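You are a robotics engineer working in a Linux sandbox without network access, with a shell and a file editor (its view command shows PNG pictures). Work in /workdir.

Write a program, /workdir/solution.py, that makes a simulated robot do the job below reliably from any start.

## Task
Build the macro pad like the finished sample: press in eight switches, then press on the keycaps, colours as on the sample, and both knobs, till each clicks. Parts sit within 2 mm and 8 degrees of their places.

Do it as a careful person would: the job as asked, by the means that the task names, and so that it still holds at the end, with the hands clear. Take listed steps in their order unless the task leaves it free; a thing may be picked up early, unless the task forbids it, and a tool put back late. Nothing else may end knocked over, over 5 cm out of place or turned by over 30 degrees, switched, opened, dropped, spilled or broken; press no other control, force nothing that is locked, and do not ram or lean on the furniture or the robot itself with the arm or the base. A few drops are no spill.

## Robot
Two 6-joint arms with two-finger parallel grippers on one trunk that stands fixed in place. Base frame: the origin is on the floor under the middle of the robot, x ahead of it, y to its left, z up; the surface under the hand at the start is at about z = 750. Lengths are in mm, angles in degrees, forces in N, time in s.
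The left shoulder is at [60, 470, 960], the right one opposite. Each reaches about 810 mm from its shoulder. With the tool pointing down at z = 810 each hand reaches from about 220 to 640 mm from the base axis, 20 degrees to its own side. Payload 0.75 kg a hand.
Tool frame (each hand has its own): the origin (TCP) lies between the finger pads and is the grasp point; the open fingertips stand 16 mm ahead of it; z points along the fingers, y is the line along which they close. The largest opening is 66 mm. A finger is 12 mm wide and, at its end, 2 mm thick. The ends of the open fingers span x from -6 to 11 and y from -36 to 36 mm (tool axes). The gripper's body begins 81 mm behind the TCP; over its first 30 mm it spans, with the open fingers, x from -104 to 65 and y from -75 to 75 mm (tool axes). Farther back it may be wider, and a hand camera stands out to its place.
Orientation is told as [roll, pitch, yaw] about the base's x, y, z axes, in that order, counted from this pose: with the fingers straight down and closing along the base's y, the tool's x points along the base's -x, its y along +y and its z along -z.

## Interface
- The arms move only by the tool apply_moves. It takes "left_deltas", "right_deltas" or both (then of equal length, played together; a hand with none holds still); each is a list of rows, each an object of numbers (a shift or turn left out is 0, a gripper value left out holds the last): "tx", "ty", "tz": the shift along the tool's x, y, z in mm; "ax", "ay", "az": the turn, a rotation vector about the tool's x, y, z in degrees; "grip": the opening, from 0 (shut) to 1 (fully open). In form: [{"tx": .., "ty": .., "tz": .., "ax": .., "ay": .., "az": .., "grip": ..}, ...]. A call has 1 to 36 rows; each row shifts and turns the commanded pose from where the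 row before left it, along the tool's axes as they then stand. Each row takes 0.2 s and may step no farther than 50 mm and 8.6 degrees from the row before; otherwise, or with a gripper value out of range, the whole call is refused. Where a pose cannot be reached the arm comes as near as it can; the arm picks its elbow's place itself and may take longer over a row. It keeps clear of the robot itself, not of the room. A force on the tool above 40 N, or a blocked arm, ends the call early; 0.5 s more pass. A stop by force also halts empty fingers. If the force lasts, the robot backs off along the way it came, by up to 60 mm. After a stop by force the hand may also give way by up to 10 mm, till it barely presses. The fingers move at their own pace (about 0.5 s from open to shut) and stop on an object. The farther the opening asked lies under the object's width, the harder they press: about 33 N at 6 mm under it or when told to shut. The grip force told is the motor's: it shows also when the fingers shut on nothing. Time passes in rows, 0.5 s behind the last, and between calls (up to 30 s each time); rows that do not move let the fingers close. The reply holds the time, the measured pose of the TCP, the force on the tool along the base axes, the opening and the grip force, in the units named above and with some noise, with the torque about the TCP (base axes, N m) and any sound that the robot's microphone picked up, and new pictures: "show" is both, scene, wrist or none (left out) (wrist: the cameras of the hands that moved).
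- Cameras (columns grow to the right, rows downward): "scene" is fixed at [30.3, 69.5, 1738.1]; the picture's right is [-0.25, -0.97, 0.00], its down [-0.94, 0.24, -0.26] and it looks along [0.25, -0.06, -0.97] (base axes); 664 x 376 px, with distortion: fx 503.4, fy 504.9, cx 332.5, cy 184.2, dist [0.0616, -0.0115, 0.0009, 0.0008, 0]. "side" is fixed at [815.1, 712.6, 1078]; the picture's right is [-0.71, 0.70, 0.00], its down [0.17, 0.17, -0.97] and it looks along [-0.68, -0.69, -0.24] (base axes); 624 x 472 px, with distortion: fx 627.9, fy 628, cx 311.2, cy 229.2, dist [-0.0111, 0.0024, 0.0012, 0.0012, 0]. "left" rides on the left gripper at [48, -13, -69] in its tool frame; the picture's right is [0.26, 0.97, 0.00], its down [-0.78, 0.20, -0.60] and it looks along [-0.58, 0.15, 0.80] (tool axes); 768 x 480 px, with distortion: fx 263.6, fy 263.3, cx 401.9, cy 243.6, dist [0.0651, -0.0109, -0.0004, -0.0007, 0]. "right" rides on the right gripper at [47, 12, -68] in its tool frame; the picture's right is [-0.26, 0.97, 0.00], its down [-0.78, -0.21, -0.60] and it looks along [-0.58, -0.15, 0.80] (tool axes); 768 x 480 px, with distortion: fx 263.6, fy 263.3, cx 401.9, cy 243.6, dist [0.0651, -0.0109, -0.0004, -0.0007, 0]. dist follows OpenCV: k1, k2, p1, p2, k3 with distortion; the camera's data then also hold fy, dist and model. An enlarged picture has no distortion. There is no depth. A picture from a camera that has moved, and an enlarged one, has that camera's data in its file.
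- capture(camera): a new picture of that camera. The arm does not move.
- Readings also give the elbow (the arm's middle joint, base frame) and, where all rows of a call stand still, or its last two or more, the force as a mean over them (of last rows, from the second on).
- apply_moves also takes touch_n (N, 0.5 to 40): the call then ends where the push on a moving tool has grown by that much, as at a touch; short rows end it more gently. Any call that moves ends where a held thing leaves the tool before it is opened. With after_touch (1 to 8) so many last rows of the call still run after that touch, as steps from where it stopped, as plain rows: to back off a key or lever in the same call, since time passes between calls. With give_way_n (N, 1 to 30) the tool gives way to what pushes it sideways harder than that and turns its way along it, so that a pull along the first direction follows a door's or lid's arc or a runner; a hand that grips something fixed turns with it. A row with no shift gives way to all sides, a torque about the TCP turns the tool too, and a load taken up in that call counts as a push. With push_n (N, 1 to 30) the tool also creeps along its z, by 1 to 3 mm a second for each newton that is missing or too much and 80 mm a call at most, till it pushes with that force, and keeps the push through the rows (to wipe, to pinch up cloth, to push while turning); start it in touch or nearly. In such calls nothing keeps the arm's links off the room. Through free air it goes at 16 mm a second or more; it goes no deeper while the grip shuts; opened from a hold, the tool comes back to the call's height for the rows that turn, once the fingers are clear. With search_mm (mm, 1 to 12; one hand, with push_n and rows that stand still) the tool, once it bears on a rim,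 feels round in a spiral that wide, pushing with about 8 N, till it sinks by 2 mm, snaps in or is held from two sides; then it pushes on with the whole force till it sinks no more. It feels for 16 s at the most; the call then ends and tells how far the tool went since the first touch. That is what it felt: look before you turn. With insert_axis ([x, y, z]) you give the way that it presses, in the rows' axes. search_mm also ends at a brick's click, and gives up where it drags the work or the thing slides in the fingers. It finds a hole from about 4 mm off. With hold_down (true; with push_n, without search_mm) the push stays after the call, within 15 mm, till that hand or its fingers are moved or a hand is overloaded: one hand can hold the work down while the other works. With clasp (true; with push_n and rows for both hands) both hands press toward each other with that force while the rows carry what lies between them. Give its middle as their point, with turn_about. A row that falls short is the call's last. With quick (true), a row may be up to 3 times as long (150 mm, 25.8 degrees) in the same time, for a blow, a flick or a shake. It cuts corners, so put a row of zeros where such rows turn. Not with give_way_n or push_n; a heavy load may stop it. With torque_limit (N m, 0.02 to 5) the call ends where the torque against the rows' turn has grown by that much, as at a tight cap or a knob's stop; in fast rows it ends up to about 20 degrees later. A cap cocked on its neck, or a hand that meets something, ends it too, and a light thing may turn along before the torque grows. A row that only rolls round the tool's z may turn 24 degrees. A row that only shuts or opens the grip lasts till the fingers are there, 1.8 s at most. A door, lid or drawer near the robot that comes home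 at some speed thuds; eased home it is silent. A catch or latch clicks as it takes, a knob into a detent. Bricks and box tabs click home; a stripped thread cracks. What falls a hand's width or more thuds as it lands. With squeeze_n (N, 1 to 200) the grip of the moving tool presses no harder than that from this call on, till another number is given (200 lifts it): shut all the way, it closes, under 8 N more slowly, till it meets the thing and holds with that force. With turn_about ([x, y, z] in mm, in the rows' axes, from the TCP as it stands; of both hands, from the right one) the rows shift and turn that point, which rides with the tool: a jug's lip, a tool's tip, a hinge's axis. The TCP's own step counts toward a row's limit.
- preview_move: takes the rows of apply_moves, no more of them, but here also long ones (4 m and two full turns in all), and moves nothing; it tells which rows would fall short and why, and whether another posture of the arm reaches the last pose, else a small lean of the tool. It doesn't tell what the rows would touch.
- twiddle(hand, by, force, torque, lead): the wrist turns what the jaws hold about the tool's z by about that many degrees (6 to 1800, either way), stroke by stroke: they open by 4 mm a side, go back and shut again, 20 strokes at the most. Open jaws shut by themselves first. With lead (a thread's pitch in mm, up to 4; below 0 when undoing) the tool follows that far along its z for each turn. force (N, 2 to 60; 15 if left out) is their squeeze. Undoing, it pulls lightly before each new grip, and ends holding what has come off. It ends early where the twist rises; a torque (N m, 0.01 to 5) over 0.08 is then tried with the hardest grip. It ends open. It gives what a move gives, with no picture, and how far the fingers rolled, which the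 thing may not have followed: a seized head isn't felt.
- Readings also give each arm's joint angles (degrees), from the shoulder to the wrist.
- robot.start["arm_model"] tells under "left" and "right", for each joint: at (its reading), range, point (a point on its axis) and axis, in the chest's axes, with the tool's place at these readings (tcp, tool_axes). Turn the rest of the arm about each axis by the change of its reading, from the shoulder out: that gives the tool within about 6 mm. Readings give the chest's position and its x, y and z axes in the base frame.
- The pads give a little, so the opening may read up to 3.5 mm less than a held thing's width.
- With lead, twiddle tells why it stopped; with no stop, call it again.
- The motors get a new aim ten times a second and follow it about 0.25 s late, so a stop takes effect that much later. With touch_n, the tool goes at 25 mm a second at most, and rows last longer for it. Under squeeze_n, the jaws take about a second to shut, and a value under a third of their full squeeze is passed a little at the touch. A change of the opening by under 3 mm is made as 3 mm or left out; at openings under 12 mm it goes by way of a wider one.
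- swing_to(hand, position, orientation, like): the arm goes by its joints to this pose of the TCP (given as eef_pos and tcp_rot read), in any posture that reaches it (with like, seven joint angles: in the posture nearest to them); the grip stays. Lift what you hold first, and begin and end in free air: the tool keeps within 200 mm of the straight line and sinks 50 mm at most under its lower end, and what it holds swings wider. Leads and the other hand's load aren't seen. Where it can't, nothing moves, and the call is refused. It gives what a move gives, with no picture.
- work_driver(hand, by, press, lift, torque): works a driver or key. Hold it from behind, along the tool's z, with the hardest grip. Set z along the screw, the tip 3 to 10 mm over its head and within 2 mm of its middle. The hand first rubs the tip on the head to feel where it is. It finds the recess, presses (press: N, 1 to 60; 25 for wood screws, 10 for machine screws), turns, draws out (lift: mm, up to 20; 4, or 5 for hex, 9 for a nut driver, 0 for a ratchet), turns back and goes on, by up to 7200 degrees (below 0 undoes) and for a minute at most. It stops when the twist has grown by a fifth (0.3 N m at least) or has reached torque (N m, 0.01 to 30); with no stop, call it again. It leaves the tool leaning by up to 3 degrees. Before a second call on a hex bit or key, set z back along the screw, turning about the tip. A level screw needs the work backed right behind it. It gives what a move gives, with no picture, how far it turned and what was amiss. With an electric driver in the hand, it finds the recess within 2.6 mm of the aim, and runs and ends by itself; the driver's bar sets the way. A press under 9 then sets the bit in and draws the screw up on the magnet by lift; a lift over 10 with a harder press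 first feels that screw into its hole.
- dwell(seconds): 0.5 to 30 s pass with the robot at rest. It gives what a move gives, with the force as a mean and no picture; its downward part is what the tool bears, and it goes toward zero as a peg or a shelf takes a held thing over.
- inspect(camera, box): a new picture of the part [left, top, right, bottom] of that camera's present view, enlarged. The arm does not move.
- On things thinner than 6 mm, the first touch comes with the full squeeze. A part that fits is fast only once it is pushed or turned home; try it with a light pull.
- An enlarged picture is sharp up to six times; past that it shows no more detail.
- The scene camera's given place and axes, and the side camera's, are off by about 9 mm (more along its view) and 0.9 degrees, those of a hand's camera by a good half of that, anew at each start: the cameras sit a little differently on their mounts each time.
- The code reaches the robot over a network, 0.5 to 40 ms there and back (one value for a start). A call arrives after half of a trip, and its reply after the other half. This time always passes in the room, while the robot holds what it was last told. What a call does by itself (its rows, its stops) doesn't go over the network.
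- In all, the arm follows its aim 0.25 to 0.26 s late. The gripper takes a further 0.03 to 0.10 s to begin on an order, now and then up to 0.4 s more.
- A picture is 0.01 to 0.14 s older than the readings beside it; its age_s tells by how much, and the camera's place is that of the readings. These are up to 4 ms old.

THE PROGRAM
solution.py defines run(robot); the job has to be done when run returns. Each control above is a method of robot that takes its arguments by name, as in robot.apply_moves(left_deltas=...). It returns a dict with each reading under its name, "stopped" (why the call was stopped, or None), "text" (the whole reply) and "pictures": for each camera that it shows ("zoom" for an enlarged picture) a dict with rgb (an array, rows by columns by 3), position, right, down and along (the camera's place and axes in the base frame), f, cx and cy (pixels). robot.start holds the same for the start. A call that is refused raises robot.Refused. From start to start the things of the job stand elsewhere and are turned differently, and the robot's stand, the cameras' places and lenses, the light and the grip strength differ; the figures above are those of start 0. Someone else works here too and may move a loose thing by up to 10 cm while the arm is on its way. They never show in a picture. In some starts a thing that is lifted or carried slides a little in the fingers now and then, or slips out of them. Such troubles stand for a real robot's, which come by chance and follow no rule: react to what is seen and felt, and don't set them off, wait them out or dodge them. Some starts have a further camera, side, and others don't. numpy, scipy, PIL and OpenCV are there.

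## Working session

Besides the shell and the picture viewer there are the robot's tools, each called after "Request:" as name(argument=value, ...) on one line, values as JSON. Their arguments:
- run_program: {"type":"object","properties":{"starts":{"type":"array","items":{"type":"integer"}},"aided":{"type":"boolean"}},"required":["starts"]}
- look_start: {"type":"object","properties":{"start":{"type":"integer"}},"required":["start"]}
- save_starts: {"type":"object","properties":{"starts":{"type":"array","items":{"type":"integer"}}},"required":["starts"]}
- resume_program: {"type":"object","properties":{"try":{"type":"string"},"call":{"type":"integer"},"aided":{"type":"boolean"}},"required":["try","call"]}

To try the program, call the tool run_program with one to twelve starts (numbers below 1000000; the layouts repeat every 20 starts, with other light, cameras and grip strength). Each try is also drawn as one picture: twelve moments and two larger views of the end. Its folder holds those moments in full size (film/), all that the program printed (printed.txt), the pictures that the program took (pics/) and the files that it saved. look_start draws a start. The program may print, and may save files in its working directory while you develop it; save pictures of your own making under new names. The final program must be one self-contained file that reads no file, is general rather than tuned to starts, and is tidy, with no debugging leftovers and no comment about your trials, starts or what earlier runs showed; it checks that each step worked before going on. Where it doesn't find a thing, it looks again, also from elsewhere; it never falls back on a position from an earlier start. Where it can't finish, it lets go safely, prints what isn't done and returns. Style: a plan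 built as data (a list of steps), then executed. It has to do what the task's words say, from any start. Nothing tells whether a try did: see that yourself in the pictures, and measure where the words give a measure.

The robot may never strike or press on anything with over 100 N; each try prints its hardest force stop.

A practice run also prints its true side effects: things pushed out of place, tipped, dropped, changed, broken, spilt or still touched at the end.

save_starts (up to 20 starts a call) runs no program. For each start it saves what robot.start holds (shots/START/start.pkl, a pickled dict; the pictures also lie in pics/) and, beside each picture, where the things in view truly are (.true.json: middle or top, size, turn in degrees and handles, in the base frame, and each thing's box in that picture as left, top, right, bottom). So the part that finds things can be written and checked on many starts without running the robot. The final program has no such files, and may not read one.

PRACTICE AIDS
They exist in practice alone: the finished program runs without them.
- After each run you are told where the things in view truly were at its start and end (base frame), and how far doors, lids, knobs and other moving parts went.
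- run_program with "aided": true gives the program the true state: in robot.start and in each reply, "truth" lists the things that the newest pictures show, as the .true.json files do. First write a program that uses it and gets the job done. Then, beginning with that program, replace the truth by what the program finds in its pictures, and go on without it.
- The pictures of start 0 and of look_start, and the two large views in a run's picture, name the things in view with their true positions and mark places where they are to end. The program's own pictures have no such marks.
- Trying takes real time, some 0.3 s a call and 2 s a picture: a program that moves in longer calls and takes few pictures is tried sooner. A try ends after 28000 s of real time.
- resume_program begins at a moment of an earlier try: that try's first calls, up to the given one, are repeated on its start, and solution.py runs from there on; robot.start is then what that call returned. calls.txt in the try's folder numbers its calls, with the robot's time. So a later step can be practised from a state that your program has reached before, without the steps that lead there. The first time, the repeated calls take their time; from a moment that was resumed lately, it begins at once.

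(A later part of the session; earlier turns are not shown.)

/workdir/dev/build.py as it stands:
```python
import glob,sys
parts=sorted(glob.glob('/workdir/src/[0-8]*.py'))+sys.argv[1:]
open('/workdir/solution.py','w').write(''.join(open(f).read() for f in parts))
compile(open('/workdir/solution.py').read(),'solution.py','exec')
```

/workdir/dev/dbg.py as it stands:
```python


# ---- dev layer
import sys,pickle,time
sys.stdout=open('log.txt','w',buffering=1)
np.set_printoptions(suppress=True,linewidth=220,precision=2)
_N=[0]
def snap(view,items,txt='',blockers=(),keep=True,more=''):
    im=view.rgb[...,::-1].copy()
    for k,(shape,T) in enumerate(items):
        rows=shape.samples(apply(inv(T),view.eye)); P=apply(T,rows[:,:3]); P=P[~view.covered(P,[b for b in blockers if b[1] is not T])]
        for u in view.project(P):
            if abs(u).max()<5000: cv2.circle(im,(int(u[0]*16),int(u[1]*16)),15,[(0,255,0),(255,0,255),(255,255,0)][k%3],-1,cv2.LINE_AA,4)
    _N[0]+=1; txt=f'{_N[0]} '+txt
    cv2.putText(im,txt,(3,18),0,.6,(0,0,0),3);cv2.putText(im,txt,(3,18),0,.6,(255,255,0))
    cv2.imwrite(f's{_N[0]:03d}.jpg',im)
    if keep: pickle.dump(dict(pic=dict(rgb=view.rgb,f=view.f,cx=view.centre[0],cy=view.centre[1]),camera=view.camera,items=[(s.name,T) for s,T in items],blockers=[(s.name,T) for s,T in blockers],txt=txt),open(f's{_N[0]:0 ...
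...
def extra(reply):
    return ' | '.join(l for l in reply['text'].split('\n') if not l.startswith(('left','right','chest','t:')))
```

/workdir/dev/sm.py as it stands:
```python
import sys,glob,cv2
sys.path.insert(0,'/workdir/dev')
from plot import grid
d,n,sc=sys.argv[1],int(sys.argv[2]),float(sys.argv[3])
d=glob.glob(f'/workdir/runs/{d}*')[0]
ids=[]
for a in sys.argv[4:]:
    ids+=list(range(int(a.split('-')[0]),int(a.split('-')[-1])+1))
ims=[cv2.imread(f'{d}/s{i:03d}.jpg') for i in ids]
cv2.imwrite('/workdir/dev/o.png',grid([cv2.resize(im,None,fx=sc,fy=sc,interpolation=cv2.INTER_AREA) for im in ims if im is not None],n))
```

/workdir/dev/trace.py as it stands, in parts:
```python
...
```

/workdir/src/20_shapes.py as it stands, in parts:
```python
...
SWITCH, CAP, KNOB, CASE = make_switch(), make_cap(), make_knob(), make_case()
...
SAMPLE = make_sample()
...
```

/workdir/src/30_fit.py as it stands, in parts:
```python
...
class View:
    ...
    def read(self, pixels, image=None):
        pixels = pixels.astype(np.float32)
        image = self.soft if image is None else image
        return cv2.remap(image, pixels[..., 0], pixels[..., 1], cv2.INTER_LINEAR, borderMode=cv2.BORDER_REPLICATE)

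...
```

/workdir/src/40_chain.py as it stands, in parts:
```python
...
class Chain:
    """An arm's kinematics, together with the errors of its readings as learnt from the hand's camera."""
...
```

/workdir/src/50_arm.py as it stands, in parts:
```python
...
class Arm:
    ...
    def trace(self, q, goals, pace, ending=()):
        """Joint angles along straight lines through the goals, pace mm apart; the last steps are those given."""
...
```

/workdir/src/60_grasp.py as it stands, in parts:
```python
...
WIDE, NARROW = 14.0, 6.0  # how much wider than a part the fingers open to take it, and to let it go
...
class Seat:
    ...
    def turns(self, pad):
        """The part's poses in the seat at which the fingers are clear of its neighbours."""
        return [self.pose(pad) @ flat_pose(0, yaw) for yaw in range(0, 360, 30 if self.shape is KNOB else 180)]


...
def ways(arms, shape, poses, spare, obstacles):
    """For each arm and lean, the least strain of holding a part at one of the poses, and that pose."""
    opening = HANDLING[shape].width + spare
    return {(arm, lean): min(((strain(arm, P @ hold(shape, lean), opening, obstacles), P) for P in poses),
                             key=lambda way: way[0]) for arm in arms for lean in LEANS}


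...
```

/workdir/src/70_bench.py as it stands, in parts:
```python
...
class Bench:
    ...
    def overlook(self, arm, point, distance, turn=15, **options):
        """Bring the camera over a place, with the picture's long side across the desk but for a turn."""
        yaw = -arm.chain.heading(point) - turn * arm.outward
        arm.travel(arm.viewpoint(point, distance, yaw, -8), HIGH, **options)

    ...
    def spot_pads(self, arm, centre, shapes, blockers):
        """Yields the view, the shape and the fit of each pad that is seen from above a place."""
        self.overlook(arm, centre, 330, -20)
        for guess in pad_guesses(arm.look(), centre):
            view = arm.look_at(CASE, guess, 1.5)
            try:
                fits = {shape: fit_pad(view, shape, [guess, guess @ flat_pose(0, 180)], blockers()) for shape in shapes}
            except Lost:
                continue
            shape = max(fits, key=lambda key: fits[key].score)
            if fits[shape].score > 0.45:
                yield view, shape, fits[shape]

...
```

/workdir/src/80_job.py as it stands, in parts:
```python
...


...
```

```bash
        """Choose a part and a route to the seat. A part that no hand can bring there is handed over first."""
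        bench, shape = self.bench, seat.shape
        while True:
            bench.search([seat])
            parts = [part for part in bench.loose if bench.suits(part, seat)]
            if not parts:
                raise Lost(f"no part was found for {seat}")
            around = [(SAMPLE, bench.pads[SAMPLE]), *bench.mounted]
            ends = ways(bench.arms, shape, seat.turns(bench.pads[CASE]), NARROW, [o for o in around if not neighbour(o, seat, bench)])
            offers = []
            for part in parts:
                starts = ways(bench.arms, shape, all_sides(shape, part.pose), WIDE, bench.obstacles(part))
                route = best_route(starts, ends, 2)
                detour = easiest(starts) + 2 * easiest(ends) + HANDOVER * 3 ** part.handovers
                offers.append((min(route.strain, detour) + 5 * part.setbacks, route.strain <= detour, part, route, starts))
            total, direct, part, route, starts = min(offers, key=lambda offer: offer[0])
            if not np.isfinite(total):
                raise Unreachable(f"no hand can bring a part to {seat}")
            if direct:
                return part, route
            self.hand_over(part, starts, ends)

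    def hand_over(self, part, starts, ends):
        """Stand a part where it can be taken with the grasp that its seat calls for."""
        bench, shape = self.bench, part.shape
        arm = bench.use(min(starts, key=lambda key: starts[key][0])[0])
        offers = []
        for worry, spot in bench.free_spots(arm, np.array([330.0, 0.0])):
            for yaw in [0] if shape is KNOB else [0, 30, 60]:
                there = ways(bench.arms, shape, all_sides(shape, flat_pose(spot, yaw)), WIDE, bench.obstacles(part))
                route = best_route(starts, there)
                offers.append((worry + route.strain + best_route(there, ends, 2).strain, route))
        total, route = min(offers, key=lambda offer: offer[0], default=(np.inf, None))
        part.handovers += 1
        if not np.isfinite(total):
            raise Unreachable(f"there is no place to hand a {shape.name} over")
        self.pick(part, route)
        self.put_down(route.end)

    def confirm(self, arm, part):
        """See from close by that the part is still there, and that it is what it seemed."""
        shape, before = part.shape, part.pose
        guesses = [before, *tilted(shape, before, 18, 6)]
        view, fit = self.bench.see(arm, shape, guesses, reach=7, depths=(-3, 0, 3) if shape is KNOB else (0,))
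        if margin(shape, fit) < -0.08 or shape is CAP and (lettering(view, fit.pose) > 0.06
                                                           or norm(hue(view, fit.pose) - part.colour) > 0.7):
            self.bench.lose(part, part.centre)
            raise Lost(f"the {shape.name} isn't where it was seen")
        part.pose = fit.pose

    def grasp_pose(self, part, route):
        """The tool's pose for taking a part, with the fingertips clear of what it stands on."""
        T = squared(part.shape, part.pose, yaw_of(route.start)) @ hold(part.shape, route.lean)
        lowest = apply(T, finger_points(HANDLING[part.shape].width + WIDE))[:, 2].min()
        return shifted(T, max(0.0, self.bench.floor(part.centre) + 1.5 - lowest) * UP)

    def holds(self):
        width = HANDLING[self.load.part.shape].width
        return width - 5 < self.load.arm.opening < width + 2

    def pick(self, part, route):
        arm, shape = self.bench.use(route.arm), part.shape
        part.setbacks += 1
        arm.travel(arm.posture(shifted(self.grasp_pose(part, route), 30 * UP)), HIGH, grip=HANDLING[shape].width + WIDE)
        self.confirm(arm, part)
        arm.go(shifted(self.grasp_pose(part, route), 12 * UP), fine=True)
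        for attempt in range(4):
            _, fit = self.bench.see(arm, shape, [part.pose])
            if margin(shape, fit) < -0.2:
                raise Lost(f"the {shape.name} isn't seen between the fingers")
            part.pose = fit.pose
            grasp = self.grasp_pose(part, route)
            miss = gap(arm.tool, grasp)
            if norm(miss[:2]) < 2.0 and abs(miss[2]) < 0.9 + 0.2 * attempt:
                break
            arm.go(*[shifted(grasp, 8 * UP)] * (attempt > 0), grasp, fine=True)
        arm.set_grip(0, squeeze_n=SQUEEZE)
        held = inv(arm.tool) @ squared(shape, part.pose, yaw_of(route.start))
        self.load = Load(arm, part, shifted(held, [0, -held[1, 3], 0]), part.pose)
        if not self.holds():
            self.load = None
            arm.set_grip(HANDLING[shape].width + WIDE)
            raise Trouble(f"the fingers didn't close on the {shape.name}'s sides")
        self.bench.loose.remove(part)

    def see_load(self):
        """Measure how the part sits in the fingers."""
        load, shape = self.load, self.load.part.shape
        middle = load.arm.tool @ load.pose @ pose(shape.centre)
        for turns, reach in (((0,), 2.0), ((0, -15, 15, -30, 30), 6.0)):
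            guesses = [middle @ pose(0, rot([0, turn, 0])) @ pose(-shape.centre) for turn in turns]
            _, fit = self.bench.see(load.arm, shape, guesses, reach=reach, depths=(0,) if reach < 3 else (-3, 0, 3))
            if fit.score > SURE[shape] - 0.08:
                break
        if fit.score < SURE[shape] - 0.2 or not self.holds():
            raise Lost(f"the {shape.name} isn't seen in the fingers")
        load.pose = inv(load.arm.tool) @ fit.pose

    def let_go(self, lift):
        """Take the weight off the part, open the fingers a little, and rise."""
        arm = self.load.arm
        arm.send([arm.aim_for(arm.q, 0)])
        opening, self.load = arm.opening, None
        arm.set_grip(opening + NARROW)
        arm.go(shifted(arm.tool, 10 * UP), shifted(arm.tool, lift * UP), pace=15)

    def put_down(self, T):
        load, arm, part = self.load, self.load.arm, self.load.part
        spot = flat_pose([*T[:2, 3], self.bench.floor(T[:3, 3])], yaw_of(T))
        spot = min(all_sides(part.shape, spot), key=lambda P: strain(arm, P @ inv(load.pose), arm.opening, []))
        arm.travel(arm.posture(shifted(spot, 25 * UP) @ inv(load.pose)), LOW)
        self.see_load()
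        arm.go(shifted(spot, 8 * UP) @ inv(load.pose), fine=True)
        arm.lower(load.foot, spot[2, 3] - 1, 2, 4)
        stands = arm.tool @ load.pose
        part.pose, part.setbacks = flat_pose(stands[:3, 3], yaw_of(stands)), 0
        self.bench.loose.append(part)
        self.let_go(30)

    # ------------------------------------------------ getting it home

    def seat_goal(self, seat):
        """The turn of the seat that suits the way the part is held."""
        load = self.load
        options = [(strain(load.arm, P @ inv(load.pose), load.arm.opening, []), P) for P in seat.turns(self.bench.pads[CASE])]
        worst, goal = min(options, key=lambda way: way[0] + angle(way[1][:3, 0], (load.arm.tool @ load.pose)[:3, 0]) / 40)
        if worst > TOO_AWKWARD:
            raise Unreachable(f"{seat} can't be reached with the part held like this")
        return goal

    def insert(self, seat):
        """Lower the held part into its seat, and let it go only once it has gone in."""
        load, arm, handling = self.load, self.load.arm, HANDLING[seat.shape]
        for _ in range(5):
            arm.travel(arm.posture(shifted(self.seat_goal(seat), (handling.rim + 30) * UP) @ inv(load.pose)), LOW)
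            if not self.bench.see_case(arm, load.blockers):
                continue
            self.see_load()
            goal, clicks = self.seat_goal(seat), arm.clicks
            self.descend(arm, goal @ inv(load.pose), load.foot, handling.rim - 0.5, 0.4)
            arm.lower(load.foot, goal[2, 3] + handling.rim - 2.5, 0, 3)
            for force in handling.pushes:
                height = apply(arm.tool, load.foot)[2]
                if arm.clicks > clicks or force > 9 and height - goal[2, 3] > handling.entered:
                    break
                arm.lower(load.foot, height - (1.5 if force < 4 else 0), force)
            if arm.clicks > clicks:
                self.clicked.add(seat)
            if seat in self.clicked or apply(arm.tool, load.foot)[2] - goal[2, 3] < handling.entered:
                self.bench.filled[seat] = load.part
                self.let_go(30)
                return
            arm.go(shifted(arm.tool, 10 * UP), pace=15)
        raise Trouble(f"the part doesn't go into {seat}")

    @staticmethod
    def descend(arm, T, point, height, slack):
        """Hover just over the tool's pose T, so that on lowering its point passes that high over where it is at T."""
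        spot = apply(T, point) + height * UP
        drop = arm.drop(point)
        arm.go(shifted(T, height * UP - 3 * drop), fine=True)
        arm.line_up(point, spot, 3, slack * np.array([1, 1, 1.25, 1.5, 1.75, 2, 2.5]))

    def press(self, seat):
        """Press a part that rests in its seat home with the shut fingertips."""
        bench, shape = self.bench, seat.shape
        arm = bench.nearest_arm(seat.pose(bench.pads[CASE])[:3, 3]) if all(a.parked for a in bench.arms) \
            else next(a for a in bench.arms if not a.parked)
        bench.see_case(arm)
        rest = seat.pose(bench.pads[CASE])
        _, fit = bench.see(arm, shape, [rest], [o for o in bench.mounted if norm(gap(o[1], rest)[:2]) > 1], 4)
        R = arm.tool[:3, :3]
        tip = fingertip(np.degrees(np.arcsin(R[2, 0])))
        top = apply(rest, [0, 0, shape.height])
        clicks = arm.clicks
        arm.go(pose(top + 16 * UP - R @ tip, R), grip=0, squeeze_n=10)
        self.descend(arm, pose(top - R @ tip, R), tip, 3.5, 1.0)
        arm.lower(tip, top[2] + 1, 0, 3)
        for force in (3, 6, 9, 12, 16, 20, 25, 30):
            if arm.clicks > clicks:
                break
            arm.lower(tip, np.inf, force)
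        if arm.clicks > clicks:
            self.clicked.add(seat)
        arm.go(shifted(arm.tool, 30 * UP), pace=15)
        if seat not in self.clicked:
            raise Trouble(f"{seat} doesn't click")


def neighbour(obstacle, seat, bench):
    return obstacle[0] is not SAMPLE and seat.shape is not KNOB


@dataclass
class Step:
    title: str
    action: object  # a method of Job
    arguments: tuple = ()
    tries: int = 3


PLAN = [Step("calibrate the hands", Job.calibrate),
        Step("read the sample's colours", Job.read_sample),
        Step("find the parts", Job.find_parts),
        *[Step(f"press in {seat}", Job.mount, (seat,), 8) for seat in ALL_SEATS],
        Step("take the hands away", Job.withdraw)]


def carry_out(job, step):
    """Try a step until it works; returns whether it did."""
    for attempt in range(step.tries):
        try:
            if attempt:
                job.recover()
            step.action(job, *step.arguments)
            return True
        except Trouble as trouble:
            print(f"{step.title}: {trouble}")
    return False


def run(robot):
    job = Job(robot)
    for index, step in enumerate(PLAN):
        if not carry_out(job, step):
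            print("Not done:", "; ".join(step.title for step in PLAN[index:-1]))
            return
    print("The macro pad is built.")
E
python3 - <<'E'
def sub(f,a,b):
    s=open(f).read(); assert s.count(a)==1,(f,a,s.count(a)); open(f,'w').write(s.replace(a,b))
f='/workdir/src/50_arm.py'
sub(f,'''        rest = pose([300, self.chain.shoulder[1], DESK + 250], tool_turn(0))
        if norm(gap(self.tool, rest)[:3]) > 60:
            self.travel(self.posture(rest), HIGH, grip=FULL_OPENING)
''','''        if not self.parked:
            self.travel(self.posture(self.rest), HIGH, grip=FULL_OPENING)
''')
sub(f,'''    @property
    def fingers(self):''','''    @property
    def parked(self):
        return norm(gap(self.tool, self.rest)[:3]) < 50

    @property
    def fingers(self):''')
sub(f,'''        self.lag = USUAL_LAG.copy()
''','''        self.outward = np.sign(self.chain.shoulder[1])
        self.rest = pose([270, self.chain.shoulder[1], DESK + 250], tool_turn(0))
        self.lag = USUAL_LAG.copy()
''')
sub(f,'''WHOLE_PICTURE = (0, 0, 768, 480)
''','''WHOLE_PICTURE, FINGERS_BOX = (0, 0, 768, 480), (274, 130, 530, 290)
''')
sub(f,'''    def line_up(self, point, spot, height, slacks):
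        """Hover so that lowering the shoulder alone takes the tool's point through the spot; returns the miss."""
        for slack in slacks:
            p, J = self.swing_at(point)
            drop = J[:, 1] / -J[2, 1]
''','''    def drop(self, point):
        """The way that a point of the tool takes for each mm that the shoulder lowers it."""
        J = self.swing_at(point)[1]
        return J[:, 1] / -J[2, 1]

    def line_up(self, point, spot, height, slacks):
        """Hover so that lowering the shoulder alone takes the tool's point through the spot."""
        for slack in slacks:
            (p, J), drop = self.swing_at(point), self.drop(point)
''')
sub(f,'''            self.follow([self.q + change + h * (rise + aside) for h in (12, 12, 9, 6, 3, 0)], 0.6)
        return miss
''','''            self.follow([self.q + change + h * (rise + aside) for h in (12, 12, 9, 6, 3, 0)], 0.6)
''')
E
cat > dev/trace.py <<'E'

# ---- dev tracing
import functools,traceback
_J=[None]
def now(): 
    return max(a.reply['t'] for a in _J[0].bench.arms) if _J[0] else 0
def fmt(T): return f'{T[:3,3].round(1)} yaw {yaw_of(T):.0f} tilt {angle(T[:3,2],UP):.0f}'
def wrap_(cls,name,before=None,after=None):
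    old=cls.__dict__[name]; static=isinstance(old,staticmethod); fn=old.__func__ if static else old
    @functools.wraps(fn)
    def new(*a,**k):
        if before: before(*a,**k)
        r=fn(*a,**k)
        if after: after(r,*a,**k)
        return r
    setattr(cls,name,staticmethod(new) if static else new)
wrap_(Job,'__init__',after=lambda r,s,robot:_J.__setitem__(0,s))
_calls=[0]
def _listen(s,reply):
    _calls[0]+=1
    e=[l for l in reply['text'].split('\n') if l.startswith('heard')]
    if e or reply['stopped']: print('   !!',reply.get('t'),e,reply['stopped'])
wrap_(Arm,'listen',before=_listen)
def _cal(r,s,arm): print('calibrated',arm.side,'t',now(),'n',len(arm.chain.sightings),'misfit',round(arm.chain.misfit,1),arm.chain.errors[:12])
wrap_(Bench,'calibrate_arm',after=_cal)
wrap_(Bench,'calibrate',after=lambda r,s:print('pads',{k.name:fmt(v) for k,v in s.pads.items()},'frame',gap(pose(),s.arms[0].chain.frame)))
wrap_(Bench,'read_sample',after=lambda r,s:print('colours',s.colours.round(2).tolist()))
def _srch(r,s,seats):
    if len(seats)>1:
        print('search done t',now(),'lacking',[str(x) for x in s.lacking(seats)])
        for p in s.loose: print('   ',p.shape.name,fmt(p.pose),'m %.2f'%p.margin,p.colour if p.shape is CAP else '')
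wrap_(Bench,'search',after=_srch)
wrap_(Bench,'scan',before=lambda s,c,d,t:print('scan',np.round(c),d,t,'t',now(),'loose',len(s.loose)))
_ident=identify
def identify(view,point,floor,blockers,*a,**k):
    sh,f=_ident(view,point,floor,blockers,*a,**k)
    if _J[0].bench.filled or _J[0].bench.leads: snap(view,[(sh,f.pose)],f'id {sh.name} {f.score:.2f} v{f.visible:.2f} {f.pose[:3,3].round()}',blockers)
    return sh,f
def _see(r,s,arm,shape,guesses,blockers=(),*a,**k):
    v,f=r; who=sys._getframe(2).f_code.co_name
    snap(v,[(shape,f.pose)],f'{who} {shape.name} {f.score:.2f} v{f.visible:.2f}',arm.fingers+list(blockers),keep=f.score<SURE[shape],more=f'{fmt(f.pose)} moved {gap(guesses[0],f.pose).round(1)} t {now()}')
wrap_(Bench,'see',after=_see)
_learn=Chain.learn
def learn(s,q,view,shape,fit,mark):
    b=_J[0].bench
    _learn(s,q,view,shape,fit,mark)
    if b.colours is not None and len(b.colours): snap(view,[(shape,fit.pose)],f'{shape.name} {fit.score:.2f} v{fit.visible:.2f}',b.mounted,keep=False,more=f'{fmt(fit.pose)} moved {gap(b.pads[CASE],fit.pose).round(2)} sd {np.sqrt(np.diag(fit.spread)).round(2)}')
Chain.learn=learn
wrap_(Bench,'find_pad_again',before=lambda s,arm,shape,*a:(snap(arm.look(),[(shape,s.pads[shape])],'LOST PAD')))
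wrap_(Job,'pick',before=lambda s,p,r:print(f'PICK {p.shape.name} {fmt(p.pose)} by {r.arm.side} lean {r.lean} yaw {yaw_of(r.start):.0f} strain {r.strain:.1f} t {now()} call {_calls[0]-2}'),after=lambda _,s,p,r:print('   held',s.load.arm.opening,(s.load.pose[:3,3]-inv(hold(p.shape,r.lean))[:3,3]).round(1)))
wrap_(Job,'put_down',before=lambda s,T:print('PUT',fmt(T),'t',now()))
wrap_(Job,'recover',before=lambda s:print('RECOVER t',now(),'call',_calls[0]-2,[(a.tool[:3,3].round(),a.opening) for a in s.bench.arms]))
_seat=[None]
def _ins(s,seat): _seat[0]=seat; print(sys._getframe(1).f_code.co_name,'SEAT',seat,'t',now())
wrap_(Job,'insert',before=lambda s,seat:(_seat.__setitem__(0,seat),print('INSERT',seat,'t',now())))
wrap_(Job,'press',before=lambda s,seat:(_seat.__setitem__(0,seat),print('PRESS',seat,'t',now())))
def _low(r,s,point,level,force=0,steps=2):
    who=sys._getframe(2).f_code.co_name; p=apply(s.tool,point)
    if who!='put_down': p=apply(inv(_seat[0].pose(_J[0].bench.pads[CASE])),p)
    print(f'     F{force} at {p.round(2)} f {s.force} op {s.opening}')
wrap_(Arm,'lower',after=_low)
_t=[0]
def _lu(r,s,point,spot,height,slacks):
    p=apply(s.tool,point); print(f'     lined miss {(p+(p[2]-spot[2])*s.drop(point)-spot)[:2].round(2)} h {p[2]-spot[2]:.1f} tries {(s.reply["t"]-_t[0])/1.7:.1f} stretch {s.chain.stretch(s.tool):.0f} tilt {angle(s.tool[:3,2],-UP):.0f}')
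wrap_(Arm,'line_up',before=lambda s,*a:_t.__setitem__(0,s.reply['t']),after=_lu)
wrap_(Bench,'free_spots',after=lambda r,s,*a:print('spots',[(round(float(w),1),p[:2].round().tolist()) for w,p in r]))
_run=run
def run(robot):
    try: _run(robot)
    except Exception: print(traceback.format_exc()); raise
    print('END t',now(),'calls',_calls[0],'clicked',len(_J[0].clicked))
E
python3 - <<'E'
s=open('/workdir/dev/dbg.py').read()
s=s.replace("blockers=(),keep=True):","blockers=(),keep=True,more=''):").replace("print('  snap',txt)","print('  snap',txt,more)")
open('/workdir/dev/dbg.py','w').write(s)
E
python3 dev/build.py dev/dbg.py dev/trace.py && python3 -c "
import solution" ; rm -f log.txt; python3 -m pyflakes solution.py 2>&1 | head
```

```text
python3.13: No module named pyflakes
```

```bash
cd /workdir; python3 - <<'E'
def sub(f,a,b):
    s=open(f).read(); assert s.count(a)==1,(f,a,s.count(a)); open(f,'w').write(s.replace(a,b))
f='src/80_job.py'
sub(f,'''            around = [(SAMPLE, bench.pads[SAMPLE]), *bench.mounted]
            ends = ways(bench.arms, shape, seat.turns(bench.pads[CASE]), NARROW, [o for o in around if not neighbour(o, seat, bench)])
''','''            around = [(SAMPLE, bench.pads[SAMPLE]), *bench.mounted]
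            ends = ways(bench.arms, shape, seat.turns(bench.pads[CASE]), NARROW, around)
''')
sub(f,'''def neighbour(obstacle, seat, bench):
    return obstacle[0] is not SAMPLE and seat.shape is not KNOB


''','')
E
python3 dev/build.py dev/dbg.py dev/trace.py
```

```text
(no output)
```

Request:
run_program(starts=[0,2])

```text
start 0: the program ran to its end; ended at 47 s after 48 calls; force stops 0; side effects: none; picture: runs/018_start0/film.png
truly, at the start (base frame, mm): macro pad case middle [411.0, 113.0, 765.0], turned -81.0 degrees; key switch middle [257.0, 90.0, 758.0], turned 14.0 degrees; red blank keycap middle [359.0, -159.0, 755.0], turned 97.0 degrees; key switch middle [248.0, 283.0, 758.0], turned -62.0 degrees; white blank keycap middle [293.0, -94.0, 760.0], turned -177.0 degrees; key switch middle [467.0, 324.0, 758.0], turned 106.0 degrees; teal blank keycap middle [286.0, -225.0, 755.0], turned 29.0 degrees; key switch middle [494.0, 133.0, 758.0], turned 38.0 degrees; yellow blank keycap middle [290.0, 239.0, 755.0], turned 11.0 degrees; key switch middle [441.0, 219.0, 758.0], turned 11.0 degrees; teal blank keycap middle [260.0, 46.0, 755.0], turned 174.0 degrees; key switch middle [310.0, 357.0, 758.0], turned 115.0 degrees; yellow blank keycap middle [351.0, -203.0, 755.0], turned -147.0 degrees; key switch middle [256.0, 432.0, 758.0], turned 20.0 degrees; white blank keycap middle [357.0, 214.0, 755.0], turned -72.0 degrees; key switch middle [226.0, 379.0, 758.0], turned 21.0 degrees
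truly, at the end (base frame, mm): macro pad case middle [411.0, 113.0, 765.0], turned -81.0 degrees; key switch middle [257.0, 90.0, 758.0], turned 14.0 degrees; red blank keycap middle [359.0, -159.0, 755.0], turned 97.0 degrees; key switch middle [248.0, 283.0, 758.0], turned -62.0 degrees; white blank keycap middle [293.0, -94.0, 760.0], turned -177.0 degrees; key switch middle [467.0, 324.0, 758.0], turned 106.0 degrees; teal blank keycap middle [286.0, -225.0, 755.0], turned 29.0 degrees; key switch middle [494.0, 133.0, 758.0], turned 38.0 degrees; yellow blank keycap middle [290.0, 239.0, 755.0], turned 11.0 degrees; key switch middle [441.0, 219.0, 758.0], turned 11.0 degrees; teal blank keycap middle [260.0, 46.0, 755.0], turned 174.0 degrees; key switch middle [310.0, 357.0, 758.0], turned 115.0 degrees; yellow blank keycap middle [351.0, -203.0, 755.0], turned -147.0 degrees; key switch middle [256.0, 432.0, 758.0], turned 20.0 degrees; white blank keycap middle [357.0, 214.0, 755.0], turned -72.0 degrees; key switch middle [226.0, 379.0, 758.0], turned 21.0 degrees

start 2: the program ran to its end; ended at 100 s after 87 calls; force stops 0; side effects: none; picture: runs/018_start2/film.png
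truly, at the start (base frame, mm): macro pad case middle [398.0, 114.0, 765.0], turned -82.0 degrees; key switch middle [271.0, 119.0, 758.0], turned -91.0 degrees; red blank keycap middle [337.0, -197.0, 755.0], turned 46.0 degrees; key switch middle [484.0, 413.0, 758.0], turned 2.0 degrees; white blank keycap middle [298.0, 73.0, 755.0], turned -103.0 degrees; key switch middle [443.0, 420.0, 758.0], turned -126.0 degrees; teal blank keycap middle [262.0, -86.0, 760.0], turned 162.0 degrees; key switch middle [329.0, 460.0, 758.0], turned 166.0 degrees; yellow blank keycap middle [473.0, 252.0, 755.0], turned -42.0 degrees; key switch middle [310.0, 166.0, 758.0], turned 15.0 degrees; teal blank keycap middle [379.0, -137.0, 755.0], turned -136.0 degrees; key switch middle [231.0, 93.0, 758.0], turned 130.0 degrees; yellow blank keycap middle [236.0, 256.0, 755.0], turned -21.0 degrees; key switch middle [241.0, 159.0, 758.0], turned -90.0 degrees; white blank keycap middle [242.0, 0.0, 760.0], turned 120.0 degrees; key switch middle [502.0, 362.0, 758.0], turned 25.0 degrees
truly, at the end (base frame, mm): macro pad case middle [398.0, 114.0, 765.0], turned -82.0 degrees; key switch middle [271.0, 119.0, 758.0], turned -91.0 degrees; red blank keycap middle [337.0, -197.0, 755.0], turned 46.0 degrees; key switch middle [484.0, 413.0, 758.0], turned 2.0 degrees; white blank keycap middle [298.0, 73.0, 755.0], turned -103.0 degrees; key switch middle [443.0, 420.0, 758.0], turned -126.0 degrees; teal blank keycap middle [262.0, -86.0, 760.0], turned 162.0 degrees; key switch middle [329.0, 460.0, 758.0], turned 166.0 degrees; yellow blank keycap middle [473.0, 252.0, 755.0], turned -42.0 degrees; key switch middle [310.0, 166.0, 758.0], turned 15.0 degrees; teal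 blank keycap middle [379.0, -137.0, 755.0], turned -136.0 degrees; key switch middle [231.0, 93.0, 758.0], turned 130.0 degrees; yellow blank keycap middle [236.0, 256.0, 755.0], turned -21.0 degrees; key switch middle [241.0, 159.0, 758.0], turned -90.0 degrees; white blank keycap middle [242.0, 0.0, 760.0], turned 120.0 degrees; key switch middle [502.0, 362.0, 758.0], turned 25.0 degrees
```

```bash
cd /workdir; d=$(ls -d runs/018_start0); head -c 9000 $d/log.txt
```

```text
calibrate the hands: the left hand's pictures don't agree with each other
RECOVER t 18.7 call 18 [(array([394., 117., 882.]), 20.6), (array([ 269., -470., 1003.]), 66.1)]
calibrate the hands: the left hand's pictures don't agree with each other
RECOVER t 32.6 call 33 [(array([390., 117., 885.]), 20.6), (array([ 269., -470., 1003.]), 66.1)]
calibrate the hands: the left hand's pictures don't agree with each other
Not done: calibrate the hands; read the sample's colours; find the parts; press in switch 1; press in switch 2; press in switch 3; press in switch 4; press in switch 5; press in switch 6; press in switch 7; press in switch 8; press in cap 1; press in cap 2; press in cap 3; press in cap 4; press in cap 5; press in cap 6; press in cap 7; press in cap 8; press in knob 1; press in knob 2
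END t 46.6 calls 50 clicked 0
```

```bash
cd /workdir; python3 - <<'E'
s=open('dev/trace.py').read()
s=s.replace("""Chain.learn=learn""","""    else: snap(view,[(shape,fit.pose)],f'cal {shape.name} {fit.score:.2f} v{fit.visible:.2f}',keep=False,more=f'{fmt(fit.pose)} misfit {s.misfit:.1f}')
Chain.learn=learn""")
open('dev/trace.py','w').write(s)
E
python3 dev/build.py dev/dbg.py dev/trace.py; cat runs/018_start2/log.txt | cut -c1-200; ls runs/018_start0/pics | head -50
```

```text
calibrate the hands: the left hand's pictures don't agree with each other
RECOVER t 20.6 call 18 [(array([380., 106., 876.]), 20.3), (array([ 269., -471., 1003.]), 66.0)]
calibrated left t 35.4 n 7 misfit 4.2 [ 0.02  0.09 -0.56 -2.13  1.54  0.69  3.29  5.06 -0.2  -0.04 -0.1  -0.62]
calibrated right t 57.5 n 8 misfit 2.7 [  0.     0.15   0.07  -4.4   -1.57  -0.4    1.45  -1.6  -10.8    0.4    0.16   0.34]
calibrate the hands: the two hands see the pads at different places
RECOVER t 57.5 call 52 [(array([ 290.,  471., 1006.]), 66.0), (array([427., -78., 861.]), 20.3)]
calibrated left t 77.6 n 7 misfit 2.2 [ 0.01  0.01 -0.06 -2.17  1.16 -0.04  3.43  5.   -0.18 -0.09 -0.09 -0.6 ]
calibrated right t 100.2 n 8 misfit 3.3 [ -0.02   0.12   0.17  -4.22  -1.74  -1.     1.49  -1.64 -10.74   0.33   0.08   0.33]
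calibrate the hands: the two hands see the pads at different places
Not done: calibrate the hands; read the sample's colours; find the parts; press in switch 1; press in switch 2; press in switch 3; press in switch 4; press in switch 5; press in switch 6; press in swi
END t 100.2 calls 89 clicked 0
000_left.json
000_left.png
000_right.json
000_right.png
000_scene.json
000_scene.png
000_side.json
000_side.png
006_zoom.json
006_zoom.png
007_zoom.json
007_zoom.png
008_zoom.json
008_zoom.png
010_zoom.json
010_zoom.png
013_zoom.json
013_zoom.png
015_zoom.json
015_zoom.png
017_zoom.json
017_zoom.png
020_zoom.json
020_zoom.png
021_zoom.json
021_zoom.png
023_zoom.json
023_zoom.png
024_zoom.json
024_zoom.png
025_zoom.json
025_zoom.png
028_zoom.json
028_zoom.png
030_zoom.json
030_zoom.png
032_zoom.json
032_zoom.png
035_zoom.json
035_zoom.png
037_zoom.json
037_zoom.png
038_zoom.json
038_zoom.png
040_zoom.json
040_zoom.png
041_zoom.json
041_zoom.png
042_zoom.json
042_zoom.png
```

Request:
run_program(starts=[0])

```text
start 0: the program ran to its end; ended at 47 s after 48 calls; force stops 0; side effects: none; picture: runs/019_start0/film.png
truly, at the start (base frame, mm): macro pad case middle [411.0, 113.0, 765.0], turned -81.0 degrees; key switch middle [257.0, 90.0, 758.0], turned 14.0 degrees; red blank keycap middle [359.0, -159.0, 755.0], turned 97.0 degrees; key switch middle [248.0, 283.0, 758.0], turned -62.0 degrees; white blank keycap middle [293.0, -94.0, 760.0], turned -177.0 degrees; key switch middle [467.0, 324.0, 758.0], turned 106.0 degrees; teal blank keycap middle [286.0, -225.0, 755.0], turned 29.0 degrees; key switch middle [494.0, 133.0, 758.0], turned 38.0 degrees; yellow blank keycap middle [290.0, 239.0, 755.0], turned 11.0 degrees; key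 switch middle [441.0, 219.0, 758.0], turned 11.0 degrees; teal blank keycap middle [260.0, 46.0, 755.0], turned 174.0 degrees; key switch middle [310.0, 357.0, 758.0], turned 115.0 degrees; yellow blank keycap middle [351.0, -203.0, 755.0], turned -147.0 degrees; key switch middle [256.0, 432.0, 758.0], turned 20.0 degrees; white blank keycap middle [357.0, 214.0, 755.0], turned -72.0 degrees; key switch middle [226.0, 379.0, 758.0], turned 21.0 degrees
truly, at the end (base frame, mm): macro pad case middle [411.0, 113.0, 765.0], turned -81.0 degrees; key switch middle [257.0, 90.0, 758.0], turned 14.0 degrees; red blank keycap middle [359.0, -159.0, 755.0], turned 97.0 degrees; key switch middle [248.0, 283.0, 758.0], turned -62.0 degrees; white blank keycap middle [293.0, -94.0, 760.0], turned -177.0 degrees; key switch middle [467.0, 324.0, 758.0], turned 106.0 degrees; teal blank keycap middle [286.0, -225.0, 755.0], turned 29.0 degrees; key switch middle [494.0, 133.0, 758.0], turned 38.0 degrees; yellow blank keycap middle [290.0, 239.0, 755.0], turned 11.0 degrees; key switch middle [441.0, 219.0, 758.0], turned 11.0 degrees; teal blank keycap middle [260.0, 46.0, 755.0], turned 174.0 degrees; key switch middle [310.0, 357.0, 758.0], turned 115.0 degrees; yellow blank keycap middle [351.0, -203.0, 755.0], turned -147.0 degrees; key switch middle [256.0, 432.0, 758.0], turned 20.0 degrees; white blank keycap middle [357.0, 214.0, 755.0], turned -72.0 degrees; key switch middle [226.0, 379.0, 758.0], turned 21.0 degrees
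```

```bash
cd /workdir; d=$(ls -d runs/019_start0); head -c 3000 $d/log.txt; python3 dev/sm.py 019 4 .5 1-8
```

```text
  snap 1 cal case 0.73 v1.00 [419.6  91.2 773.2] yaw -82 tilt 5 misfit 0.4
  snap 2 cal sample 0.47 v0.62 [413.  -67.3 758.1] yaw 89 tilt 5 misfit 7.1
  snap 3 cal case 0.59 v0.94 [414.5 116.6 762.1] yaw -80 tilt 1 misfit 6.5
  snap 4 cal case 0.81 v0.93 [425.1 120.8 761.3] yaw -78 tilt 1 misfit 8.9
  snap 5 cal case 0.70 v0.97 [413.7 112.  765.5] yaw -73 tilt 1 misfit 18.1
  snap 6 cal fingers 0.92 v1.00 [394.2 114.  882.4] yaw -138 tilt 172 misfit 35.4
calibrate the hands: the left hand's pictures don't agree with each other
RECOVER t 18.9 call 18 [(array([393., 117., 882.]), 20.6), (array([ 269., -470., 1003.]), 66.1)]
  snap 7 cal case 0.72 v0.96 [421.2  88.7 776.3] yaw -82 tilt 5 misfit 0.5
  snap 8 cal sample 0.45 v0.25 [411.  -76.  764.5] yaw -91 tilt 3 misfit 2.1
  snap 9 cal case 0.61 v0.92 [410.1 119.4 756.7] yaw -81 tilt 1 misfit 6.3
  snap 10 cal case 0.81 v0.91 [425.6 119.  759.2] yaw -78 tilt 1 misfit 11.2
  snap 11 cal case 0.69 v0.98 [411.3 109.1 763.5] yaw -71 tilt 2 misfit 23.5
  snap 12 cal fingers 0.92 v1.00 [389.1 112.9 884.5] yaw -140 tilt 171 misfit 54.8
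calibrate the hands: the left hand's pictures don't agree with each other
RECOVER t 32.8 call 33 [(array([390., 117., 885.]), 20.6), (array([ 269., -470., 1003.]), 66.1)]
  snap 13 cal case 0.72 v0.97 [420.8  88.9 775.4] yaw -82 tilt 5 misfit 0.4
  snap 14 cal sample 0.47 v0.25 [409.4 -75.1 761.7] yaw -91 tilt 2 misfit 2.8
  snap 15 cal case 0.60 v0.94 [411.3 118.5 757.6] yaw -81 tilt 1 misfit 6.3
  snap 16 cal case 0.82 v0.91 [426.2 119.7 760. ] yaw -79 tilt 1 misfit 10.5
  snap 17 cal case 0.70 v0.97 [413.3 109.3 764.1] yaw -72 tilt 2 misfit 22.4
  snap 18 cal fingers 0.92 v1.00 [391.1 113.5 883.9] yaw -140 tilt 171 misfit 53.3
calibrate the hands: the left hand's pictures don't agree with each other
Not done: calibrate the hands; read the sample's colours; find the parts; press in switch 1; press in switch 2; press in switch 3; press in switch 4; press in switch 5; press in switch 6; press in switch 7; press in switch 8; press in cap 1; press in cap 2; press in cap 3; press in cap 4; press in cap 5; press in cap 6; press in cap 7; press in cap 8; press in knob 1; press in knob 2
END t 46.9 calls 50 clicked 0
```

View /workdir/dev/o.png

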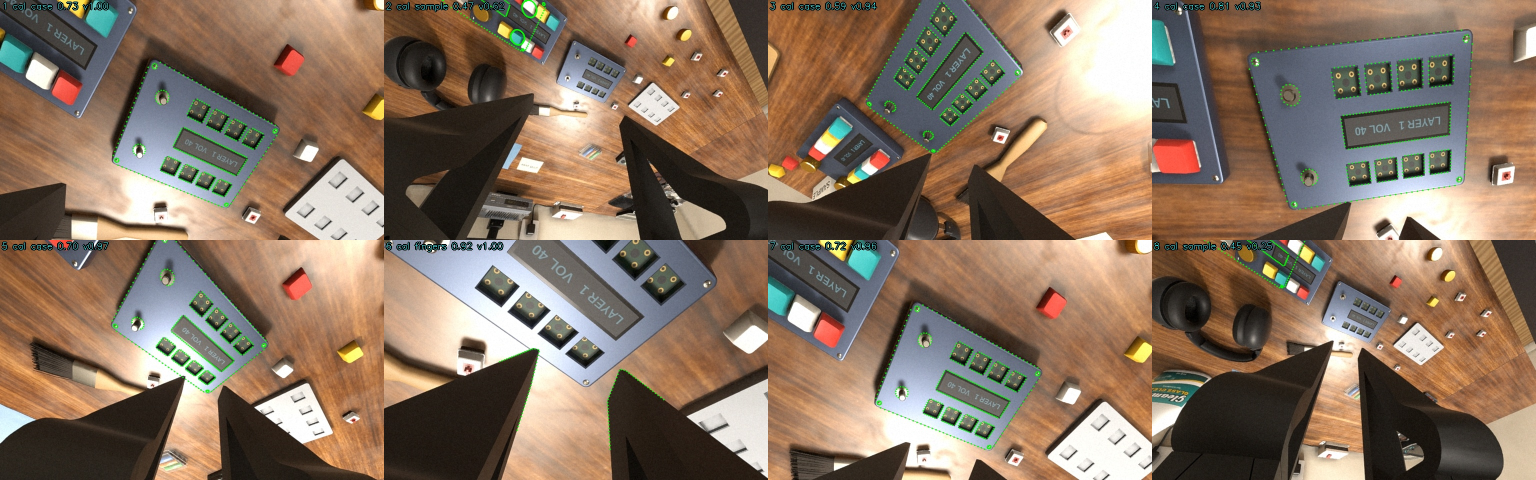

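```bash
cd /workdir; cat > dev/ed.py <<'E'
def sub(f,a,b):
    f='/workdir/'+f if not f.startswith('/') else f
    s=open(f).read(); assert s.count(a)==1,(f,a,s.count(a)); open(f,'w').write(s.replace(a,b))
E
cd dev; python3 - <<'E'
from ed import sub
f='src/70_bench.py'
sub(f,"self.overlook(arm, centre, 330, -20)","self.overlook(arm, centre, 330)")
sub(f,"if fits[shape].score > 0.45:","if fits[shape].score > 0.45 and fits[shape].visible > 0.85:")
E
cd ..; python3 dev/build.py dev/dbg.py dev/trace.py
```

```text
(no output)
```

Request:
run_program(starts=[0,2])

```text
start 0: the program ran to its end; ended at 46 s after 48 calls; force stops 0; side effects: none; picture: runs/020_start0/film.png
truly, at the start (base frame, mm): macro pad case middle [411.0, 113.0, 765.0], turned -81.0 degrees; key switch middle [257.0, 90.0, 758.0], turned 14.0 degrees; red blank keycap middle [359.0, -159.0, 755.0], turned 97.0 degrees; key switch middle [248.0, 283.0, 758.0], turned -62.0 degrees; white blank keycap middle [293.0, -94.0, 760.0], turned -177.0 degrees; key switch middle [467.0, 324.0, 758.0], turned 106.0 degrees; teal blank keycap middle [286.0, -225.0, 755.0], turned 29.0 degrees; key switch middle [494.0, 133.0, 758.0], turned 38.0 degrees; yellow blank keycap middle [290.0, 239.0, 755.0], turned 11.0 degrees; key switch middle [441.0, 219.0, 758.0], turned 11.0 degrees; teal blank keycap middle [260.0, 46.0, 755.0], turned 174.0 degrees; key switch middle [310.0, 357.0, 758.0], turned 115.0 degrees; yellow blank keycap middle [351.0, -203.0, 755.0], turned -147.0 degrees; key switch middle [256.0, 432.0, 758.0], turned 20.0 degrees; white blank keycap middle [357.0, 214.0, 755.0], turned -72.0 degrees; key switch middle [226.0, 379.0, 758.0], turned 21.0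 degrees
truly, at the end (base frame, mm): macro pad case middle [411.0, 113.0, 765.0], turned -81.0 degrees; key switch middle [257.0, 90.0, 758.0], turned 14.0 degrees; red blank keycap middle [359.0, -159.0, 755.0], turned 97.0 degrees; key switch middle [248.0, 283.0, 758.0], turned -62.0 degrees; white blank keycap middle [293.0, -94.0, 760.0], turned -177.0 degrees; key switch middle [467.0, 324.0, 758.0], turned 106.0 degrees; teal blank keycap middle [286.0, -225.0, 755.0], turned 29.0 degrees; key switch middle [494.0, 133.0, 758.0], turned 38.0 degrees; yellow blank keycap middle [290.0, 239.0, 755.0], turned 11.0 degrees; key switch middle [441.0, 219.0, 758.0], turned 11.0 degrees; teal blank keycap middle [260.0, 46.0, 755.0], turned 174.0 degrees; key switch middle [310.0, 357.0, 758.0], turned 115.0 degrees; yellow blank keycap middle [351.0, -203.0, 755.0], turned -147.0 degrees; key switch middle [256.0, 432.0, 758.0], turned 20.0 degrees; white blank keycap middle [357.0, 214.0, 755.0], turned -72.0 degrees; key switch middle [226.0, 379.0, 758.0], turned 21.0 degrees

start 2: the program ran to its end; ended at 1362 s after 1200 calls; force stops 0; side effects: pad switch is still touched; picture: runs/020_start2/film.png
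truly, at the start (base frame, mm): macro pad case middle [398.0, 114.0, 765.0], turned -82.0 degrees; key switch middle [271.0, 119.0, 758.0], turned -91.0 degrees; red blank keycap middle [337.0, -197.0, 755.0], turned 46.0 degrees; key switch middle [484.0, 413.0, 758.0], turned 2.0 degrees; white blank keycap middle [298.0, 73.0, 755.0], turned -103.0 degrees; key switch middle [443.0, 420.0, 758.0], turned -126.0 degrees; teal blank keycap middle [262.0, -86.0, 760.0], turned 162.0 degrees; key switch middle [329.0, 460.0, 758.0], turned 166.0 degrees; yellow blank keycap middle [473.0, 252.0, 755.0], turned -42.0 degrees; key switch middle [310.0, 166.0, 758.0], turned 15.0 degrees; teal blank keycap middle [379.0, -137.0, 755.0], turned -136.0 degrees; key switch middle [231.0, 93.0, 758.0], turned 130.0 degrees; yellow blank keycap middle [236.0, 256.0, 755.0], turned -21.0 degrees; key switch middle [241.0, 159.0, 758.0], turned -90.0 degrees; white blank keycap middle [242.0, 0.0, 760.0], turned 120.0 degrees; key switch middle [502.0, 362.0, 758.0], turned 25.0 degrees
truly, at the end (base frame, mm): macro pad case middle [394.0, 118.0, 765.0], turned -82.0 degrees; key switch middle [368.0, 121.0, 785.0], turned -172.0 degrees; red blank keycap middle [337.0, -197.0, 755.0], turned 46.0 degrees; key switch middle [484.0, 413.0, 758.0], turned 2.0 degrees; white blank keycap middle [298.0, 73.0, 755.0], turned -103.0 degrees; key switch middle [443.0, 420.0, 758.0], turned -126.0 degrees; teal blank keycap middle [262.0, -86.0, 760.0], turned 162.0 degrees; key switch middle [329.0, 460.0, 758.0], turned 166.0 degrees; yellow blank keycap middle [473.0, 252.0, 755.0], turned -42.0 degrees; key switch middle [310.0, 166.0, 758.0], turned 15.0 degrees; teal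 blank keycap middle [379.0, -137.0, 755.0], turned -136.0 degrees; key switch middle [231.0, 93.0, 758.0], turned 130.0 degrees; yellow blank keycap middle [236.0, 256.0, 755.0], turned -21.0 degrees; key switch middle [362.0, 159.0, 771.0], turned 8.0 degrees; white blank keycap middle [242.0, 0.0, 760.0], turned 120.0 degrees; key switch middle [364.0, 140.0, 771.0], turned -82.0 degrees
```

```bash
cd /workdir; d=$(ls -d runs/020_start0); head -c 11000 $d/log.txt
```

```text
  snap 1 cal sample 0.69 v1.00 [399.9 -63.2 775.2] yaw -91 tilt 4 misfit 0.2
  snap 2 cal case 0.46 v1.00 [423.9 101.4 768.4] yaw -80 tilt 1 misfit 0.8
  snap 3 cal sample 0.70 v0.86 [412.1 -42.  769. ] yaw -90 tilt 0 misfit 0.7
  snap 4 cal case 0.44 v0.97 [417.2 114.7 767.1] yaw -81 tilt 0 misfit 6.0
  snap 5 cal case 0.74 v0.96 [398.6 115.5 762.6] yaw -72 tilt 2 misfit 14.8
  snap 6 cal fingers 0.59 v1.00 [389.9 123.3 886.3] yaw -138 tilt 171 misfit 29.5
calibrate the hands: the left hand's pictures don't agree with each other
RECOVER t 17.8 call 18 [(array([405., 123., 887.]), 20.6), (array([ 269., -470., 1003.]), 66.1)]
  snap 7 cal sample 0.69 v1.00 [400.  -63.4 775.3] yaw -91 tilt 4 misfit 0.2
  snap 8 cal case 0.45 v1.00 [423.9 100.8 767.9] yaw -81 tilt 1 misfit 0.6
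  snap 9 cal sample 0.71 v0.89 [411.2 -42.  768.8] yaw -90 tilt 0 misfit 0.7
  snap 10 cal case 0.44 v0.97 [416.8 113.8 766.6] yaw -81 tilt 1 misfit 5.9
  snap 11 cal case 0.74 v0.96 [398.4 115.2 762.9] yaw -72 tilt 2 misfit 14.5
  snap 12 cal fingers 0.42 v1.00 [391.1 124.6 887. ] yaw -139 tilt 171 misfit 20.8
calibrate the hands: the left hand's pictures don't agree with each other
RECOVER t 31.6 call 33 [(array([403., 124., 889.]), 20.6), (array([ 269., -470., 1003.]), 66.1)]
  snap 13 cal sample 0.69 v1.00 [400.3 -63.2 775.1] yaw -91 tilt 4 misfit 0.2
  snap 14 cal case 0.46 v1.00 [423.5 101.  768.1] yaw -81 tilt 1 misfit 0.8
  snap 15 cal sample 0.70 v0.86 [412.  -43.3 769.9] yaw -90 tilt 0 misfit 1.1
  snap 16 cal case 0.46 v0.91 [416.7 103.  768.3] yaw -80 tilt 0 misfit 1.0
  snap 17 cal case 0.44 v0.97 [415.5 115.6 766.9] yaw -79 tilt 0 misfit 44.7
  snap 18 cal case 0.71 v0.94 [410.6 121.5 767.9] yaw -79 tilt 0 misfit 67.2
  snap 19 cal fingers 0.88 v1.00 [410.1 100.  882. ] yaw -136 tilt 171 misfit 68.1
calibrate the hands: the left hand's pictures don't agree with each other
Not done: calibrate the hands; read the sample's colours; find the parts; press in switch 1; press in switch 2; press in switch 3; press in switch 4; press in switch 5; press in switch 6; press in switch 7; press in switch 8; press in cap 1; press in cap 2; press in cap 3; press in cap 4; press in cap 5; press in cap 6; press in cap 7; press in cap 8; press in knob 1; press in knob 2
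END t 46.0 calls 50 clicked 0
```

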